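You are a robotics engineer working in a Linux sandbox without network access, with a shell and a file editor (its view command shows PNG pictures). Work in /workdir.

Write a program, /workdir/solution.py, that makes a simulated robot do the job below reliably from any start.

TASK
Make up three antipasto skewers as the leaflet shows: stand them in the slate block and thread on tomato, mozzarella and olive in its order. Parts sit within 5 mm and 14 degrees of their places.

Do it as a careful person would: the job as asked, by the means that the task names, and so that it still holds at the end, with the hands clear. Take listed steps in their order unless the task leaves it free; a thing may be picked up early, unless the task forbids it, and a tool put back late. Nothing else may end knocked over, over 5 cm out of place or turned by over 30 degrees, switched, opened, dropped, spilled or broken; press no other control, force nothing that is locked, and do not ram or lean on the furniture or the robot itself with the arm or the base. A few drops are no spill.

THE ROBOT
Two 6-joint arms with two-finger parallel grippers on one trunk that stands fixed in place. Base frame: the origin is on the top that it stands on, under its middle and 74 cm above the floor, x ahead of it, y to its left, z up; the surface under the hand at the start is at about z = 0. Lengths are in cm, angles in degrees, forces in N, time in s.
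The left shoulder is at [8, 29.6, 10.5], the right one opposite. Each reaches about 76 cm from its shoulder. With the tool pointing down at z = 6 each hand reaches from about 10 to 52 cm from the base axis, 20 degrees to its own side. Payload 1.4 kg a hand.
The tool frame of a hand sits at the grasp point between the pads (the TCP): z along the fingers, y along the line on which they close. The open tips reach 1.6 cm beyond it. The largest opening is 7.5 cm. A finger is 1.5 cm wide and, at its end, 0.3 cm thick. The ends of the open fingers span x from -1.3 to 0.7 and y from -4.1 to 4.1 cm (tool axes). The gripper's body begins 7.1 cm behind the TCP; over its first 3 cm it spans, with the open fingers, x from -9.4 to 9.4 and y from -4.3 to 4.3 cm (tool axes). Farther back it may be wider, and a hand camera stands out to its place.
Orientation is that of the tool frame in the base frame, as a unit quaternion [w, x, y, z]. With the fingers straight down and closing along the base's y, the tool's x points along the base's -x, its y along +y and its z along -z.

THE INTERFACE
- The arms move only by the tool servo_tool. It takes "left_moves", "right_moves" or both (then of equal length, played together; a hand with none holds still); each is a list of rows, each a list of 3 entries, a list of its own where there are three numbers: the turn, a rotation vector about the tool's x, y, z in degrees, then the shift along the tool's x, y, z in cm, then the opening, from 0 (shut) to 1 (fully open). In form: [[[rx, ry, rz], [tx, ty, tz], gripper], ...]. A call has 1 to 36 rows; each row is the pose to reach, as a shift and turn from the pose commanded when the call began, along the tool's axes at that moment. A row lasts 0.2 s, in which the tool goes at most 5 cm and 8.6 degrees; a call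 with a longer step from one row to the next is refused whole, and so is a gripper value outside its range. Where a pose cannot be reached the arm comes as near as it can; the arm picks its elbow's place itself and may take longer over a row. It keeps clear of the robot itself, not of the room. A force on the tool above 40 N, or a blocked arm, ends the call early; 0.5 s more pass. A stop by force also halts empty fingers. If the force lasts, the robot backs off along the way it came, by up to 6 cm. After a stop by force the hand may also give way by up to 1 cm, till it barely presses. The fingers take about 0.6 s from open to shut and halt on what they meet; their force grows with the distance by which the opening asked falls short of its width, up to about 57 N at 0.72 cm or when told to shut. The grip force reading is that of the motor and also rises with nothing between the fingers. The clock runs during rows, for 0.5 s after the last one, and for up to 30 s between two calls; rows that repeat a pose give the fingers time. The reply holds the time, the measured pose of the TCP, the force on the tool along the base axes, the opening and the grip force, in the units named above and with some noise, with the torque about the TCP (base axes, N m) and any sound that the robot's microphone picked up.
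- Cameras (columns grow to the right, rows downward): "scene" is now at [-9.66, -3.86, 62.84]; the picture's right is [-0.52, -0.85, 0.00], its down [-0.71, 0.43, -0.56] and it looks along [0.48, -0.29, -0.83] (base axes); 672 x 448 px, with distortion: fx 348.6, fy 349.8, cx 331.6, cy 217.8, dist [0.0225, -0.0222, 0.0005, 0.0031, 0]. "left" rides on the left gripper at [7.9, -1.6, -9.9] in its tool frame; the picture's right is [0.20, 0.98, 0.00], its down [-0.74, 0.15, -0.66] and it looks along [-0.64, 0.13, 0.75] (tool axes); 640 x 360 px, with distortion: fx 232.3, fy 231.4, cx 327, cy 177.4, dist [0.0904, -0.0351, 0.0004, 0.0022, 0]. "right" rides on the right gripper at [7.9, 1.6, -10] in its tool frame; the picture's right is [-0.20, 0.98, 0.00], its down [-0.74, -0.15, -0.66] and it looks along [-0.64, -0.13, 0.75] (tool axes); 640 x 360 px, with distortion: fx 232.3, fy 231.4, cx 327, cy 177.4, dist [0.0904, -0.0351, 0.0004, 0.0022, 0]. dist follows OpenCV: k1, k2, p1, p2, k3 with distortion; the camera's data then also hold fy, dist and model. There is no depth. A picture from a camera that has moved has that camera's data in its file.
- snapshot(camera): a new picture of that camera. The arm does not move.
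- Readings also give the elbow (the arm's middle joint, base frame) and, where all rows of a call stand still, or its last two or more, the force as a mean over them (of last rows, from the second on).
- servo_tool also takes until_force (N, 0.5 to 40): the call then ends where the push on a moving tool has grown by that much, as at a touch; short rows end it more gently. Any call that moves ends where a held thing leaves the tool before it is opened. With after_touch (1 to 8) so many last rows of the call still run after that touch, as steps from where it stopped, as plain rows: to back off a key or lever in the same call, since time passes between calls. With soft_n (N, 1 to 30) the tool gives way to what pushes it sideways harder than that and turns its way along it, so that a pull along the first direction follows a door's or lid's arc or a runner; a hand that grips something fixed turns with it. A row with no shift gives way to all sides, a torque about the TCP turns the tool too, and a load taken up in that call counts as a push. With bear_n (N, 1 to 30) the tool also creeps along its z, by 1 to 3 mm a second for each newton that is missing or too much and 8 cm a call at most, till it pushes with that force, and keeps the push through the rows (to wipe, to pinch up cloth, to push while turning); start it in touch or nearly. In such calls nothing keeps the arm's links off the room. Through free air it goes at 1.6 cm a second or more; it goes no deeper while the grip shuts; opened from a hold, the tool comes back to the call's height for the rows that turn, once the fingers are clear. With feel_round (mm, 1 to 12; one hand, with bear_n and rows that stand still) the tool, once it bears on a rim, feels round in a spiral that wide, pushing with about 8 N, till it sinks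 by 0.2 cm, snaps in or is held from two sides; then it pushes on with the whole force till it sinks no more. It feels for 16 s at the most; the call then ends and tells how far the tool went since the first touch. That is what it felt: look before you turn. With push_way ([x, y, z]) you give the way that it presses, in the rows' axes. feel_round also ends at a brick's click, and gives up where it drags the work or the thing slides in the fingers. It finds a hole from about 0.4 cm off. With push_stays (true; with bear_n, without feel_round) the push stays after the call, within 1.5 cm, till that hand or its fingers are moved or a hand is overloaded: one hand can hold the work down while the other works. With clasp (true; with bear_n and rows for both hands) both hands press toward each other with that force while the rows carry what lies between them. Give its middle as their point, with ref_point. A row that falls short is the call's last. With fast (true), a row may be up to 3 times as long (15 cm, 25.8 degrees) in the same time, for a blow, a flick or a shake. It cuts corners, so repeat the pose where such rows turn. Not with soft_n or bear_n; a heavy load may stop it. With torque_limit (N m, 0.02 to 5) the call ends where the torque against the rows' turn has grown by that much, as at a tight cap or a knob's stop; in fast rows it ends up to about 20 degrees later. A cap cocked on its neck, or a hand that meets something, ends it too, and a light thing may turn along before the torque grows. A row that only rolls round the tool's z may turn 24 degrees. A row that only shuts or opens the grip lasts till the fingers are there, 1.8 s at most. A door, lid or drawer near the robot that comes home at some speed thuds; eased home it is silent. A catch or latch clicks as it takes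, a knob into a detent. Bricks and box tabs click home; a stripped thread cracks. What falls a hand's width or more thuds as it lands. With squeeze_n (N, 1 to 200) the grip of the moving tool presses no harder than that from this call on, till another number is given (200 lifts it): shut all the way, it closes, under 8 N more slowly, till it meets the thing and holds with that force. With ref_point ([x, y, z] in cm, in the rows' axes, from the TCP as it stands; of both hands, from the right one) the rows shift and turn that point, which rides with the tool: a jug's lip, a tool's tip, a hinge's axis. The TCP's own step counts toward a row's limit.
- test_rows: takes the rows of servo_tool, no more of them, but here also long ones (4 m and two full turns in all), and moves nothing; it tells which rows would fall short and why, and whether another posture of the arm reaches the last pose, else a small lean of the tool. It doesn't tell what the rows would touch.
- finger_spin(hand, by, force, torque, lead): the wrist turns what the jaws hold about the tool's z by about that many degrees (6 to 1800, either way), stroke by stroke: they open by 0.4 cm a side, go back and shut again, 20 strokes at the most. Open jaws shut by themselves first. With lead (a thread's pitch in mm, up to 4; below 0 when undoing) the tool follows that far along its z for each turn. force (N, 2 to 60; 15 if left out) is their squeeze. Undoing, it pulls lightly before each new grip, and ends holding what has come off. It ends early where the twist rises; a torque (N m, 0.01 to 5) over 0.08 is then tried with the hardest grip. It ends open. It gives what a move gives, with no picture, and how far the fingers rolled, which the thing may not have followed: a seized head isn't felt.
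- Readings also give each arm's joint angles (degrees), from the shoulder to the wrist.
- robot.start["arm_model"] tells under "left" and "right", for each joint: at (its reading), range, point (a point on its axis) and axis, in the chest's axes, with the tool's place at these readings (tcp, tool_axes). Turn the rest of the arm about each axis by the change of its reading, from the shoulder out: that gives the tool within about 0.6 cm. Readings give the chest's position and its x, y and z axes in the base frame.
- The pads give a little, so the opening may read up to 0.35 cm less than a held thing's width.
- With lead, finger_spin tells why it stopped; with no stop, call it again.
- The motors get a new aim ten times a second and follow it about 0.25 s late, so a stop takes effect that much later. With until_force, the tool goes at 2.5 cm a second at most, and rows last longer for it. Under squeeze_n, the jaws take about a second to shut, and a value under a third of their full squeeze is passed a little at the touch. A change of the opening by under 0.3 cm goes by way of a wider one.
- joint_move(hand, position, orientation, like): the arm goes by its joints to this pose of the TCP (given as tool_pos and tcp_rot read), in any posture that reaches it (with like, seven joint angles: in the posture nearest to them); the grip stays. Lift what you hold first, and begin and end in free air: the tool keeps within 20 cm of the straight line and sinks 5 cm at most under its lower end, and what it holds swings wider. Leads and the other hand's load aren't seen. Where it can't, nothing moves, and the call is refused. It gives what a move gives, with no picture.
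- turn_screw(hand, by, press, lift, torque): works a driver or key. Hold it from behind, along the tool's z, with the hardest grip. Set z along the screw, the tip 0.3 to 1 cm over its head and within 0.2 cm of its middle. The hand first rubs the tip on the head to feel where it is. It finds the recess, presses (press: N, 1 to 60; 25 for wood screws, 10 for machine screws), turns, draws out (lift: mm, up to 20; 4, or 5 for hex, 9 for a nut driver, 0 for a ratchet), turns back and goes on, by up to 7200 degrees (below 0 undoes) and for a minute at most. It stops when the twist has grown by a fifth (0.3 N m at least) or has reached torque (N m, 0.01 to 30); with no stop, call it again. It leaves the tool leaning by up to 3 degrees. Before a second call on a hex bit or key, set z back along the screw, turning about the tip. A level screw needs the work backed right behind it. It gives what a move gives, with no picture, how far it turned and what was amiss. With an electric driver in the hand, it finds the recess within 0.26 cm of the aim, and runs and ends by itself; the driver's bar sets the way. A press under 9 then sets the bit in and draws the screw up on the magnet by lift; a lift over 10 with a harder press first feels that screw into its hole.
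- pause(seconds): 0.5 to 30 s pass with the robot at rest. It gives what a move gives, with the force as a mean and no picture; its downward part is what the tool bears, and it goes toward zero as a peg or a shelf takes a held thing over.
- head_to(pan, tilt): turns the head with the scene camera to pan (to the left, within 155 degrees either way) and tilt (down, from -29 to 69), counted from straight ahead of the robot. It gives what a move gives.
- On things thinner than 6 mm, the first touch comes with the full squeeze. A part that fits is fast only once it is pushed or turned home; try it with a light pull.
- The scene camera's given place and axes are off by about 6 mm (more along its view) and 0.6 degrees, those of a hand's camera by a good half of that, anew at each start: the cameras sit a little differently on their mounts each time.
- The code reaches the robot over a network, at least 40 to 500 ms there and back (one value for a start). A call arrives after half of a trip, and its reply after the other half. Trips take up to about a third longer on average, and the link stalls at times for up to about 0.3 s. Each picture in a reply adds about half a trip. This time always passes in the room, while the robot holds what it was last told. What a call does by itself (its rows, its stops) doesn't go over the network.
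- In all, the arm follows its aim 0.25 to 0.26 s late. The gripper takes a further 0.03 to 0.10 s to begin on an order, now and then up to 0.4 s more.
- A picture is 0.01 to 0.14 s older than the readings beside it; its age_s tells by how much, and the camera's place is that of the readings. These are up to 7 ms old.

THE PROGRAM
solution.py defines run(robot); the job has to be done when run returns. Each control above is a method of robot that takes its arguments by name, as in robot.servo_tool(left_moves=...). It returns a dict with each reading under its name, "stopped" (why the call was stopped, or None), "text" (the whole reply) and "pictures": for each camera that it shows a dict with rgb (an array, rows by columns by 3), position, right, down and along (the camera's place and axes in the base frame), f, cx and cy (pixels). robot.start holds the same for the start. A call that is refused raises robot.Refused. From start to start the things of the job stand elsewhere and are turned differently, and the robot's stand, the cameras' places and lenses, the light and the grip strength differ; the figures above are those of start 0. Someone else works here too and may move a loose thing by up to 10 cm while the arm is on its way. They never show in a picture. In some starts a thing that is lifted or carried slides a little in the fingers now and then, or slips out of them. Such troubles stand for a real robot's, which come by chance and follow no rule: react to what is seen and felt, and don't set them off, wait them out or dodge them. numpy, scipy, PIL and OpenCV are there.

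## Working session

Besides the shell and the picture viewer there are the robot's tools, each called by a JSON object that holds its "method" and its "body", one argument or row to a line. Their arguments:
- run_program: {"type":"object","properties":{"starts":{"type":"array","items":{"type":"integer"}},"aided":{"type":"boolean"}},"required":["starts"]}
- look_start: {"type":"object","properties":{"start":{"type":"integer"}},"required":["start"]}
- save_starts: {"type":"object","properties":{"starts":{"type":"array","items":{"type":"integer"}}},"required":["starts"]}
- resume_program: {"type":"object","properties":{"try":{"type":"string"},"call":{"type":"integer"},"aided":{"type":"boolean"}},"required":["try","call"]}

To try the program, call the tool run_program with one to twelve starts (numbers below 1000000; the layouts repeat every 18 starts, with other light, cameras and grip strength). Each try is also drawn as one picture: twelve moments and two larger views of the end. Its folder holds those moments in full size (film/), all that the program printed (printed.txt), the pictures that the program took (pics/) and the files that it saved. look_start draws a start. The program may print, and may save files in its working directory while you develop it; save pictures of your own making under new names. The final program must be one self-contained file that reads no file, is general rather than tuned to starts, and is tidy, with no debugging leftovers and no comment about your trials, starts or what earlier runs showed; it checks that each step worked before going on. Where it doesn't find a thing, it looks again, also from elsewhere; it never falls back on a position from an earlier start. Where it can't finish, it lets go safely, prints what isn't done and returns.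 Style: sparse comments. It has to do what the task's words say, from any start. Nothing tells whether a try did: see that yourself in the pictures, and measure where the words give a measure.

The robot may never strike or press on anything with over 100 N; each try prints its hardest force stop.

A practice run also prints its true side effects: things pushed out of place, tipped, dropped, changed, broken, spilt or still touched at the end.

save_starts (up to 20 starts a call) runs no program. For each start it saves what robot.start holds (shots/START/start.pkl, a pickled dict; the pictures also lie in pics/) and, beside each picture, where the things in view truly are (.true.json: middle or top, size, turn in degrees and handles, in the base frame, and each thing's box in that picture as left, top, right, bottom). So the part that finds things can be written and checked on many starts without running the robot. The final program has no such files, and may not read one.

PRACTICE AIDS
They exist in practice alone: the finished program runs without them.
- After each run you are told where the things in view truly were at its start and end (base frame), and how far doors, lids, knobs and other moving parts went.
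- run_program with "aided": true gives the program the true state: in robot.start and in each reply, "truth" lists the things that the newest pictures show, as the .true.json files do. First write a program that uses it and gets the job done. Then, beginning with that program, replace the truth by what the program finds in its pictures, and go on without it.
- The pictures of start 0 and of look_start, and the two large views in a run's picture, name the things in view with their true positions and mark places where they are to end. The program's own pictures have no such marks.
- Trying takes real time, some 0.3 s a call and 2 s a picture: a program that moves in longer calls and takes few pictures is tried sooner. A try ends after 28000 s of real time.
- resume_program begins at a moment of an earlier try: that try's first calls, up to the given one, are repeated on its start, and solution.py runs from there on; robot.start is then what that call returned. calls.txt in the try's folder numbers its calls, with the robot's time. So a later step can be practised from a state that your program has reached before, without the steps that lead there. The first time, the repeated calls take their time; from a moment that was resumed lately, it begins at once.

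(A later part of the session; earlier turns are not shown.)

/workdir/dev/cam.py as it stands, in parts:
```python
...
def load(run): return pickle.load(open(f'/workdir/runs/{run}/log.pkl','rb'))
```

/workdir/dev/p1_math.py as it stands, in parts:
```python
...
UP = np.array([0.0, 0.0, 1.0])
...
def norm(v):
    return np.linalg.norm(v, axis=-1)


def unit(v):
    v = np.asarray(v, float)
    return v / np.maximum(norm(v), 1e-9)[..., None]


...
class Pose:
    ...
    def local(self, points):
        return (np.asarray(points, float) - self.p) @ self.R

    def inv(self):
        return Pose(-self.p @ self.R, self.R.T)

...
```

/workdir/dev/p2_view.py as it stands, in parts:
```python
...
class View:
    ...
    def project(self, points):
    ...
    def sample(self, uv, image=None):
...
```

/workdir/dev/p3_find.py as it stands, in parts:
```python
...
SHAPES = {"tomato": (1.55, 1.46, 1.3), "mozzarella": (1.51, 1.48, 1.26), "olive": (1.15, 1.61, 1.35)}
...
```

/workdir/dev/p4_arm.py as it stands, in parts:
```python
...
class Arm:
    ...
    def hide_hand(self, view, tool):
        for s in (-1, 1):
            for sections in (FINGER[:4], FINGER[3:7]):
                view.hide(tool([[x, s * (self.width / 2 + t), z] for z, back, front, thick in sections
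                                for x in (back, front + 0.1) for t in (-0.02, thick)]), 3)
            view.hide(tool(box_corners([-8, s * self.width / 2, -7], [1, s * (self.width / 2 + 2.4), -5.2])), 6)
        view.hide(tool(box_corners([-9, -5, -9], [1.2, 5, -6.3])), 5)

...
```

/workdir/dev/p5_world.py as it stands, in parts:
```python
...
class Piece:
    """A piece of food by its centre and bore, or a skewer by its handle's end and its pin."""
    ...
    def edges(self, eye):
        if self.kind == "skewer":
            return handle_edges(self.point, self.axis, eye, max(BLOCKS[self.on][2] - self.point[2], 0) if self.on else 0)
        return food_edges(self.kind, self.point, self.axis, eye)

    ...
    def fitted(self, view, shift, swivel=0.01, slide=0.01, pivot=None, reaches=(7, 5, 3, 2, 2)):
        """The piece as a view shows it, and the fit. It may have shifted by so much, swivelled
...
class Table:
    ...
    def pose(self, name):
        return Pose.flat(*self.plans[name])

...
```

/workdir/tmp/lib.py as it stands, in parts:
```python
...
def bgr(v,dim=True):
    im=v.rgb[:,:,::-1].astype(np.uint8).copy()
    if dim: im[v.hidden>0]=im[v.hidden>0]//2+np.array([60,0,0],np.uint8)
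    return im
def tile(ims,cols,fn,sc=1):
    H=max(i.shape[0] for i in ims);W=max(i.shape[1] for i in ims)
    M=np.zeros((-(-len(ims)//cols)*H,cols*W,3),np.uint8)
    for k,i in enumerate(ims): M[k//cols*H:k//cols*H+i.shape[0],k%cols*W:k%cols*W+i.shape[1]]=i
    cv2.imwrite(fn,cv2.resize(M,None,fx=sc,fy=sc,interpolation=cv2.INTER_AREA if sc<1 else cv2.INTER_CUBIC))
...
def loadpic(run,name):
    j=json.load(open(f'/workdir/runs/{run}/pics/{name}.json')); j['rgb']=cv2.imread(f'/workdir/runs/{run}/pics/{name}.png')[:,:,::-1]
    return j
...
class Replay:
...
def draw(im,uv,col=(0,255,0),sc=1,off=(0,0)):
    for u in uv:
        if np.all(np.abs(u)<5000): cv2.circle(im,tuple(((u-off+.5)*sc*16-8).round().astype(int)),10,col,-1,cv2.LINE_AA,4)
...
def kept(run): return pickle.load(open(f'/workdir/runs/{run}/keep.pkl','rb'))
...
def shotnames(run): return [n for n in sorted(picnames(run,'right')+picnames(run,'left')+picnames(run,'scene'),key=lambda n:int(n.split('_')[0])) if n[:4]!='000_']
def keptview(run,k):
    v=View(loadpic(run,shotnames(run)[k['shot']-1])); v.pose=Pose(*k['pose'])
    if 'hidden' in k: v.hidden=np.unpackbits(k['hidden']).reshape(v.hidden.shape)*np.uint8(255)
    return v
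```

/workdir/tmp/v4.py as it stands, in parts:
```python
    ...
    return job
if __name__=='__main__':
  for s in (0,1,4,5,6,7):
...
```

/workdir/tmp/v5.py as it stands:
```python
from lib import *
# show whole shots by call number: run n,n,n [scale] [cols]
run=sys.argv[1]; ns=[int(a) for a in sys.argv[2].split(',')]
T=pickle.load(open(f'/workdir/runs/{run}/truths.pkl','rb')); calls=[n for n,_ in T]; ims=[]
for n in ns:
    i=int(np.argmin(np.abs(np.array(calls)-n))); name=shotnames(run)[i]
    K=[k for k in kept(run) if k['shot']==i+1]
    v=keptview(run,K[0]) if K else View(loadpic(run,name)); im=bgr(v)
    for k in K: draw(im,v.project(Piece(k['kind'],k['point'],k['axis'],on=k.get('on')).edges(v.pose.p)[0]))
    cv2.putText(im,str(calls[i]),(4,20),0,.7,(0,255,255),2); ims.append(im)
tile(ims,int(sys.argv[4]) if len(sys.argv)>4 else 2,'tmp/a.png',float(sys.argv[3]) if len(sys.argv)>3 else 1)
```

View /workdir/tmp/a.png

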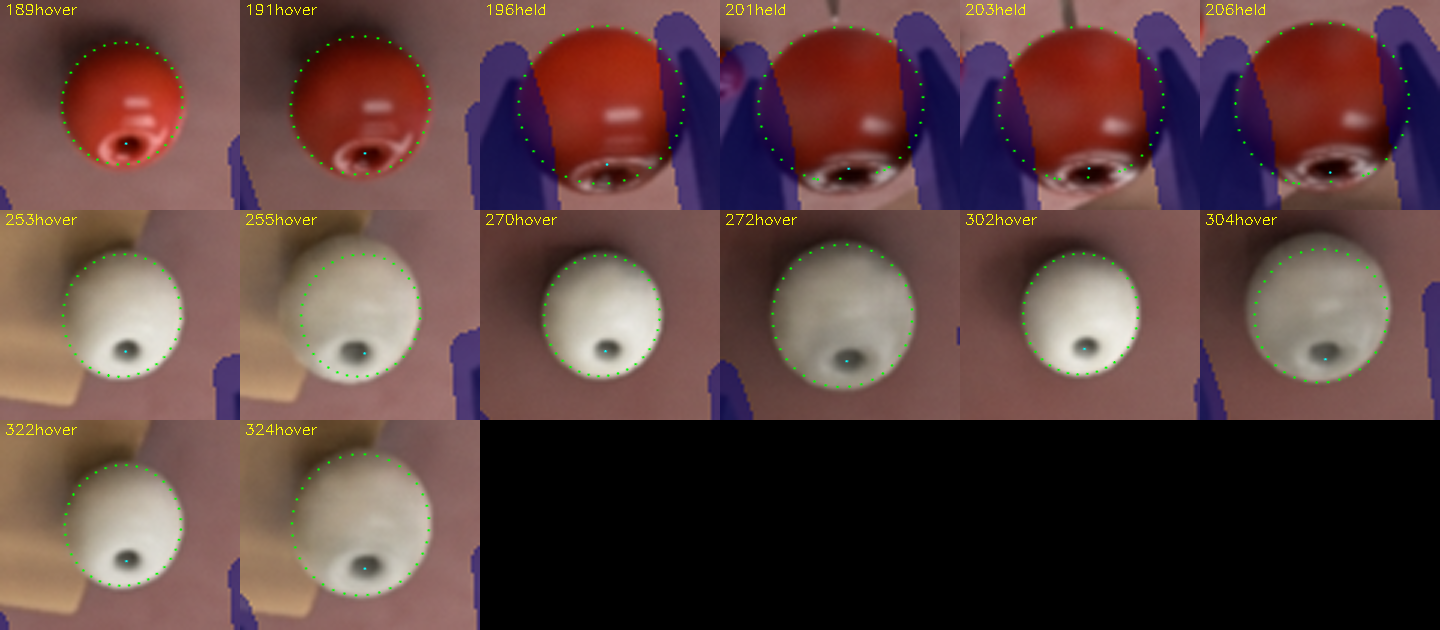

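```bash
cd /workdir && cat > tmp/w1.py <<'E'
# builds a small data set of crops' views for rim tests
from lib import *
H=[];V=[]
for run in sorted(os.path.basename(d) for p in sys.argv[1].split(',') for d in glob.glob('runs/%s_*'%p)):
  r=Replay(run); arm=Arm(r,'left' if r.num%18 in (5,6,17) else 'right'); fresh=False; seq=[]
  for k in kept(run):
    if k['kind']=='skewer': continue
    if k['tag']=='examine': seq=[]
    if k['tag']=='hover': fresh=True
    if k['tag'] in('hover','examine'):
        T=[t for t in k['truth'] if k['kind'] in t['name'] and norm(np.array(t['centre'])-k['point'])<2.5]
        if T and T[0]['tilt'] in (0,180): V.append((run,k,np.array(T[0]['centre'])))
    if k['tag']=='held' and fresh: seq.append(k)
    if k['tag']!='held' or not 15.8<k['point'][2]<17 or not fresh: continue
    T=[t for t in k['truth'] if k['kind'] in t['name'] and t['centre'][2]>15]; fresh=False
    if not T or 6<T[0]['tilt']<174: continue
    p=k['point']; s=unit(p-k['pose'][0]); true=p+s*(T[0]['centre'][2]-p[2])/s[2]
    loc=Pose(*k['tool']).local(true); ax=UP@k['tool'][1]
    for j in seq: H.append((run,j,Pose(*j['tool'])(loc),j['tool'][1]@ax))
def pack(run,k):
    v=keptview(run,k)
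    if 'hidden' not in k:
        r=Replay(run); arm=Arm(r,'left' if r.num%18 in (5,6,17) else 'right'); arm.width=2*SHAPES[k['kind']][0]+(-.05 if k['tag']=='held' else 1.7); arm.hide_hand(v,v.pose@arm.mount.inv())
    return dict(run=run,n=k['n'],tag=k['tag'],kind=k['kind'],name=shotnames(run)[k['shot']-1],pose=k['pose'],hidden=np.packbits(v.hidden>0),point=k['point'])
D=[dict(pack(a,k),true=t,axis=ax) for a,k,t,ax in H]+[dict(pack(a,k),true=t,axis=UP) for a,k,t in V]
pickle.dump(D,open('tmp/rims.pkl','wb')); print(len(H),len(V))
E
cat > tmp/w2.py <<'E'
from lib import *
D=pickle.load(open('tmp/rims.pkl','rb')); tags=sys.argv[1].split(','); rng=np.random.default_rng(0); out=[]
for d in D:
    if d['tag'] not in tags: continue
    v=View(loadpic(d['run'],d['name'])); v.pose=Pose(*d['pose']); v.hidden=np.unpackbits(d['hidden']).reshape(v.hidden.shape)*np.uint8(255)
    s=unit(d['point']-v.pose.p); E=[]
    for off in (-.6,.6):
        if d['tag']=='held': p=Piece(d['kind'],d['true']+off*s+rng.normal(0,.08,3),d['axis'])
        else: p=Piece(d['kind'],d['point']+off*s+rng.normal(0,.1,3),UP)
        new,fit=p.fitted(v,1.0,reaches=(6,4,3,2,2,2))
        E.append((new.point-d['true'])@s if d['tag']=='held' else (new.point-d['true'])[2]/s[2])
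    c=v.project(p.point).round().astype(int); W,H,sc=76,70,2; o=np.clip(c-[W//2,H//2],0,[640-W,360-H])
    im=cv2.resize(bgr(v)[o[1]:o[1]+H,o[0]:o[0]+W],None,fx=sc,fy=sc,interpolation=cv2.INTER_CUBIC); draw(im,v.project(new.edges(v.pose.p)[0]),sc=sc,off=o)
    cv2.putText(im,'%s.%d %.1f %.1f %.2f'%(d['run'][9:],d['n'],*E,fit.share),(2,10),0,.38,(0,255,255),1)
    out.append((d['kind'],d['tag'],E,fit.share,im,d['run']))
for tag in tags:
  for k in SHAPES:
    X=np.array([o[2]+[o[3]] for o in out if o[0]==k and o[1]==tag]); e=X[:,:2]
    print(tag,k,len(X),'median %.2f sd %.2f mad %.2f, >0.4 off: %d, start-dependent: %d, share %.2f min %.2f'%(np.median(e),e.std(),1.48*np.median(np.abs(e-np.median(e))),np.sum(np.abs(e-np.median(e)).max(1)>.4),np.sum(np.ptp(e,axis=1)>.3),X[:,2].mean(),X[:,2].min()))
out.sort(key=lambda o:-(np.abs(o[2]).max()+2*(1-o[3]))); tile([o[4] for o in out[:27]],9,'tmp/a.png')
E
export PYTHONPATH=$PYTHONPATH:tmp; python3 tmp/w1.py 015,018,019 && time python3 tmp/w2.py held,hover
```

```text
126 306
held tomato 44 median 0.03 sd 0.26 mad 0.21, >0.4 off: 4, start-dependent: 0, share 0.93 min 0.67
held mozzarella 44 median -0.01 sd 0.24 mad 0.12, >0.4 off: 3, start-dependent: 2, share 0.93 min 0.62
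held olive 38 median -0.05 sd 0.26 mad 0.23, >0.4 off: 4, start-dependent: 1, share 0.96 min 0.76
hover tomato 50 median 0.21 sd 0.44 mad 0.44, >0.4 off: 22, start-dependent: 5, share 0.81 min 0.56
hover mozzarella 71 median 0.30 sd 0.33 mad 0.26, >0.4 off: 11, start-dependent: 1, share 0.92 min 0.53
hover olive 64 median -0.13 sd 0.38 mad 0.23, >0.4 off: 18, start-dependent: 6, share 0.79 min 0.53
real	0m37.341s
user	0m36.657s
sys	0m0.241s
```

View /workdir/tmp/a.png

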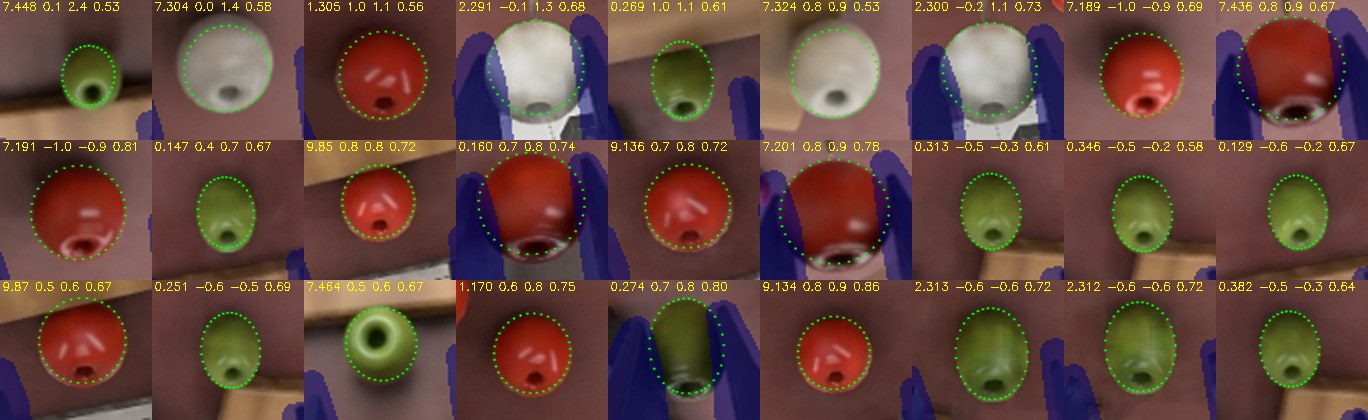

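```bash
cd /workdir && cat > tmp/w3.py <<'E'
from lib import *
import lib
def load():
    D=pickle.load(open('tmp/rims.pkl','rb'))
    for d in D:
        v=View(loadpic(d['run'],d['name'])); v.pose=Pose(*d['pose']); v.hidden=np.unpackbits(d['hidden']).reshape(v.hidden.shape)*np.uint8(255)
        c=v.project(d['point']).round().astype(int); o=np.clip(c-55,0,[530,250]); cut=lambda a:a[o[1]:o[1]+110,o[0]:o[0]+110].copy()
        d['v']=dict(rgb=cut(v.rgb),smooth=cut(v.smooth),hidden=cut(v.hidden),is_={k:cut(a) for k,a in v.is_.items()},may_be={k:cut(a) for k,a in v.may_be.items()},size=np.array([110,110]),centre=v.centre-o,f=v.f,dist=v.dist,colour=v.colour,sides=None)
    pickle.dump(D,open('tmp/rims2.pkl','wb'))
if not os.path.exists('tmp/rims2.pkl') or os.path.getmtime('tmp/rims2.pkl')<os.path.getmtime('tmp/rims.pkl'): load()
D=pickle.load(open('tmp/rims2.pkl','rb'))
for d in D:
    v=View.__new__(View); v.__dict__.update(d['v']); v.pose=Pose(*d['pose']); d['v']=v
P={}
def fe(view, uv, normal, reach):
    t = np.arange(-reach - 1.0, reach + 5.01, 0.5); n=int(4*reach+5)
    along = normal[:, ::-1] * [1, -1]
    spots = uv[:, None] + t[:, None] * normal[:, None]
    img=view.smooth if P['gamma']==1 else (view.smooth/400)**P['gamma']*400
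    profile = sum(view.sample(spots + s * along[:, None],img) for s in (-0.8, 0, 0.8)) / 3
    change = profile[:, 2:] - profile[:, :-2]
    other_hue = np.clip(norm(np.cross(unit(profile[:, n-2:n].mean(1)), view.colour)) / 0.15 - 0.8, 0, 1)
    change -= P['un'] * (other_hue[:, None] * (change @ view.colour))[..., None] * view.colour
    level=profile[:, 1:-1].mean((1, 2))[:, None] + 8
    slope = norm(change) / level
    t = t[1:-1]
    peak = (slope[:, 1:-1] >= slope[:, :-2]) & (slope[:, 1:-1] >= slope[:, 2:])
    strength = (peak * slope[:, 1:-1])[:,:n-4]; sp=spots[:,2:n-2]
    inner=np.max([view.sample(sp - s * normal[:, None], view.sides[0])*w for s,w in P['inner']],0)
    outer=view.sample(sp + 2.5 * normal[:, None], view.sides[1])
    score=strength/(1+strength/P['sat'])* (0.15 + 0.85 * inner) * (1 - 0.9 * outer)
    if P['calm']:
        pk=peak*slope[:,1:-1]
        beyond=np.max([pk[:,j:j+n-4] for j in range(2,9)],0)
        score=score/np.sqrt(1+(beyond/P['calm'])**2)
    k = np.argmax(score * np.exp(-0.5 * (t[1:n-3] / reach) ** 2), 1) + 1
    rows = np.arange(len(uv))
    a, b, c = slope[rows, k - 1], slope[rows, k], slope[rows, k + 1]
    offset = t[k] + 0.25 * np.clip((a - c) / np.minimum(a - 2 * b + c, -1e-9), -1, 1)
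    return offset, (strength*(0.15 + 0.85 * inner) * (1 - 0.9 * outer))[rows, k - 1]*P['gain']
def trial(tags=('held','hover'),show=False,**k):
    P.update(dict(gamma=1,un=.88,inner=((1.5,1),(2.5,1)),sat=9,calm=0,gain=1)); P.update(k); lib.find_edges=fe
    rng=np.random.default_rng(0); out=[]
    for i,d in enumerate(D):
        if d['tag'] not in tags: continue
        v=d['v']; s=unit(d['point']-v.pose.p); off=(-.6,.6)[i%2]
        p=Piece(d['kind'],(d['true'] if d['tag']=='held' else d['point'])+off*s+rng.normal(0,.08,3),d['axis'])
        new,fit=p.fitted(v,1.0,reaches=(6,4,3,2,2))
        e=(new.point-d['true'])@s if d['tag']=='held' else (new.point-d['true'])[2]/s[2]
        out.append((d['kind'],d['tag'],e,fit.share,d,new))
    txt=[]
    for tag in tags:
      for kind in SHAPES:
        X=np.array([o[2:4] for o in out if o[0]==kind and o[1]==tag]); txt.append('%5.2f %.2f %.2f|'%(np.median(X[:,0]),X[:,0].std(),X[:,1].mean()))
    print(*txt,k,flush=True)
    if show:
        out.sort(key=lambda o:-(abs(o[2])+2*(1-o[3]))); ims=[]
        for o in out[:27]:
            v=o[4]['v']; im=cv2.resize(bgr(v)[20:90,17:93],None,fx=2,fy=2,interpolation=cv2.INTER_CUBIC); draw(im,v.project(o[5].edges(v.pose.p)[0]),sc=2,off=np.array([17,20]))
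            cv2.putText(im,'%s.%d %.1f %.2f'%(o[4]['run'][9:],o[4]['n'],o[2],o[3]),(2,10),0,.38,(0,255,255),1); ims.append(im)
        tile(ims,9,'tmp/a.png')
if __name__=='__main__':
    deep=((1.5,1),(2.5,1),(4,.8),(6,.6))
    trial()
    trial(un=0); trial(un=.5); trial(un=.7); trial(gamma=.45,gain=2); trial(gamma=.45,gain=2,un=.5)
    for un in (0,.5,.88):
        trial(un=un,sat=.06,calm=.06,inner=deep); trial(un=un,sat=.03,calm=.03,inner=deep,gamma=.45,gain=2)
E
export PYTHONPATH=$PYTHONPATH:tmp; time python3 tmp/w3.py
```

```text
 0.02 0.22 0.93| -0.02 0.24 0.93| -0.06 0.25 0.96|  0.25 0.44 0.82|  0.30 0.31 0.93| -0.09 0.28 0.80| {}
-0.09 0.22 0.95| -0.05 0.27 0.93| -0.05 0.25 0.95| -0.09 0.36 0.80|  0.22 0.45 0.91| -0.49 0.52 0.88| {'un': 0}
-0.03 0.22 0.94| -0.06 0.23 0.94| -0.03 0.24 0.96| -0.06 0.34 0.82|  0.23 0.43 0.92| -0.42 0.49 0.88| {'un': 0.5}
-0.00 0.22 0.94| -0.04 0.23 0.95| -0.04 0.24 0.96| -0.05 0.34 0.83|  0.26 0.44 0.91| -0.34 0.46 0.82| {'un': 0.7}
 0.24 0.22 0.93| -0.15 0.42 0.91|  0.15 0.29 0.96|  0.59 0.43 0.91| -0.06 0.26 0.97| -0.21 0.61 0.85| {'gamma': 0.45, 'gain': 2}
 0.23 0.21 0.94| -0.14 0.41 0.91|  0.16 0.30 0.96|  0.36 0.51 0.91| -0.05 0.26 0.97| -0.36 0.49 0.91| {'gamma': 0.45, 'gain': 2, 'un': 0.5}
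-0.16 0.43 0.92| -0.08 0.37 0.91| -0.27 0.22 0.89| -0.12 0.42 0.80|  0.19 0.28 0.93| -0.50 0.31 0.87| {'un': 0, 'sat': 0.06, 'calm': 0.06, 'inner': ((1.5, 1), (2.5, 1), (4, 0.8), (6, 0.6))}
 0.06 0.25 0.91| -0.15 0.49 0.90| -0.24 0.26 0.86| -0.11 0.35 0.95| -0.05 0.26 0.97| -0.50 0.35 0.89| {'un': 0, 'sat': 0.03, 'calm': 0.03, 'inner': ((1.5, 1), (2.5, 1), (4, 0.8), (6, 0.6)), 'gamma': 0.45, 'gain': 2}
-0.15 0.23 0.92| -0.06 0.37 0.93| -0.21 0.22 0.90| -0.10 0.34 0.83|  0.20 0.28 0.94| -0.44 0.31 0.88| {'un': 0.5, 'sat': 0.06, 'calm': 0.06, 'inner': ((1.5, 1), (2.5, 1), (4, 0.8), (6, 0.6))}
 0.08 0.24 0.91| -0.15 0.50 0.90| -0.14 0.30 0.87| -0.07 0.43 0.90| -0.05 0.26 0.97| -0.41 0.36 0.90| {'un': 0.5, 'sat': 0.03, 'calm': 0.03, 'inner': ((1.5, 1), (2.5, 1), (4, 0.8), (6, 0.6)), 'gamma': 0.45, 'gain': 2}
-0.10 0.39 0.90| -0.01 0.37 0.92| -0.12 0.22 0.92| -0.09 0.39 0.78|  0.31 0.30 0.94| -0.28 0.26 0.79| {'un': 0.88, 'sat': 0.06, 'calm': 0.06, 'inner': ((1.5, 1), (2.5, 1), (4, 0.8), (6, 0.6))}
 0.09 0.30 0.91| -0.16 0.49 0.89| -0.03 0.25 0.89| -0.19 0.55 0.79| -0.06 0.26 0.97| -0.38 0.37 0.83| {'un': 0.88, 'sat': 0.03, 'calm': 0.03, 'inner': ((1.5, 1), (2.5, 1), (4, 0.8), (6, 0.6)), 'gamma': 0.45, 'gain': 2}
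real	2m9.672s
user	2m8.049s
sys	0m0.947s
```

```bash
cd /workdir && export PYTHONPATH=$PYTHONPATH:tmp; cat > tmp/w4.py <<'E'
from w3 import *
deep=((1.5,1),(2.5,1),(4,.8),(6,.6))
g=float(sys.argv[1])
for un in (.5,.75):
    for k in (dict(),dict(sat=.1*g),dict(inner=deep,calm=.15*g),dict(inner=deep,calm=.15*g,sat=.15*g)):
        trial(gamma=g,gain=1/g,un=un,**k)
E
(python3 tmp/w4.py 0.6 > tmp/o1.txt &  python3 tmp/w4.py 0.8 > tmp/o2.txt; wait); cat tmp/o1.txt tmp/o2.txt | sed 's/((1.5, 1), (2.5, 1), (4, 0.8), (6, 0.6))/D/; s/.gain.: [0-9.]*, //' | cut -c1-170
```

```text
 0.16 0.22 0.95| -0.12 0.42 0.92|  0.12 0.30 0.96| -0.02 0.42 0.92|  0.03 0.26 0.97| -0.39 0.46 0.91| {'gamma': 0.6, 'un': 0.5}
 0.16 0.22 0.95| -0.12 0.60 0.90|  0.12 0.30 0.95|  0.08 0.43 0.92|  0.04 0.36 0.95| -0.38 0.47 0.91| {'gamma': 0.6, 'un': 0.5, 'sat': 0.06}
 0.05 0.16 0.92| -0.12 0.41 0.93| -0.05 0.23 0.92| -0.06 0.36 0.93|  0.03 0.26 0.97| -0.42 0.47 0.91| {'gamma': 0.6, 'un': 0.5, 'inner': D, 'calm': 0.09}
 0.02 0.17 0.92| -0.13 0.51 0.91| -0.08 0.28 0.90| -0.06 0.38 0.94|  0.03 0.26 0.97| -0.43 0.46 0.91| {'gamma': 0.6, 'un': 0.5, 'inner': D, 'calm': 0.09, 'sat': 0.09}
 0.15 0.22 0.95| -0.11 0.42 0.93|  0.10 0.29 0.96|  0.43 0.45 0.92|  0.03 0.27 0.97| -0.28 0.47 0.86| {'gamma': 0.6, 'un': 0.75}
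 0.17 0.22 0.94| -0.12 0.59 0.90|  0.10 0.27 0.96|  0.44 0.49 0.93|  0.04 0.34 0.95| -0.34 0.46 0.87| {'gamma': 0.6, 'un': 0.75, 'sat': 0.06}
 0.11 0.14 0.93| -0.12 0.41 0.93|  0.05 0.24 0.95| -0.00 0.46 0.88|  0.03 0.26 0.97| -0.37 0.38 0.87| {'gamma': 0.6, 'un': 0.75, 'inner': D, 'calm': 0.09}
 0.05 0.17 0.92| -0.12 0.48 0.92| -0.05 0.29 0.93| -0.04 0.44 0.86|  0.03 0.26 0.97| -0.37 0.45 0.87| {'gamma': 0.6, 'un': 0.75, 'inner': D, 'calm': 0.09, 'sat': 0.09}
 0.06 0.20 0.95| -0.09 0.36 0.93|  0.03 0.25 0.97| -0.02 0.33 0.89|  0.14 0.34 0.94| -0.42 0.50 0.91| {'gamma': 0.8, 'un': 0.5}
 0.08 0.23 0.95| -0.09 0.51 0.92|  0.04 0.27 0.96| -0.04 0.33 0.89|  0.14 0.37 0.94| -0.40 0.53 0.90| {'gamma': 0.8, 'un': 0.5, 'sat': 0.08000000000000002}
-0.05 0.18 0.91| -0.09 0.36 0.93| -0.09 0.23 0.93| -0.04 0.33 0.89|  0.13 0.27 0.96| -0.42 0.32 0.92| {'gamma': 0.8, 'un': 0.5, 'inner': D, 'calm': 0.12}
-0.08 0.17 0.91| -0.09 0.59 0.92| -0.16 0.22 0.92| -0.04 0.33 0.89|  0.13 0.27 0.96| -0.42 0.30 0.92| {'gamma': 0.8, 'un': 0.5, 'inner': D, 'calm': 0.12, 'sat': 0.12}
 0.08 0.20 0.95| -0.08 0.35 0.94|  0.04 0.27 0.96|  0.17 0.42 0.90|  0.17 0.34 0.94| -0.32 0.38 0.84| {'gamma': 0.8, 'un': 0.75}
 0.08 0.23 0.95| -0.07 0.58 0.91|  0.04 0.27 0.96|  0.20 0.43 0.91|  0.17 0.37 0.94| -0.34 0.40 0.84| {'gamma': 0.8, 'un': 0.75, 'sat': 0.08000000000000002}
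 0.01 0.17 0.93| -0.08 0.35 0.94| -0.01 0.24 0.95| -0.04 0.38 0.89|  0.15 0.27 0.96| -0.38 0.44 0.84| {'gamma': 0.8, 'un': 0.75, 'inner': D, 'calm': 0.12}
-0.03 0.17 0.92| -0.07 0.50 0.92| -0.11 0.23 0.94| -0.04 0.37 0.89|  0.15 0.27 0.96| -0.39 0.45 0.84| {'gamma': 0.8, 'un': 0.75, 'inner': D, 'calm': 0.12, 'sat': 0.12}
```

```bash
cd /workdir && python3 - <<'E'
import pickle
last=None
for n,t in pickle.load(open('runs/019_start7/truths.pkl','rb')):
    for x in t or []:
        if 'leaflet' in x['name']:
            c=(x['centre'],x['yaw'],x['tilt'])
            if c!=last or 440<n<480: print(n,c,end='; ')
            last=c
E
PYTHONPATH=$PYTHONPATH:tmp python3 tmp/v5.py 019_start7 227,233,462,464 0.75
```

```text
4 ([-0.2, -51.1, 13.3], 138.0, 0); 233 ([-0.7, -51.5, 13.3], 138.0, 0); 442 ([-0.7, -51.5, 13.3], 138.0, 0); 445 ([-0.7, -51.5, 13.3], 138.0, 0); 448 ([-0.7, -51.5, 13.3], 138.0, 0); 453 ([-0.7, -51.5, 13.3], 138.0, 0); 456 ([-0.7, -51.5, 13.3], 138.0, 0); 459 ([-0.7, -51.5, 13.3], 138.0, 0); 462 ([-0.7, -51.5, 13.3], 138.0, 0); 464 ([-0.8, -51.3, 13.3], 139.0, 0); 469 ([-0.9, -51.3, 13.3], 139.0, 0); 472 ([-0.9, -51.3, 13.3], 139.0, 0); 473 ([-0.9, -51.3, 13.3], 139.0, 0); 
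```

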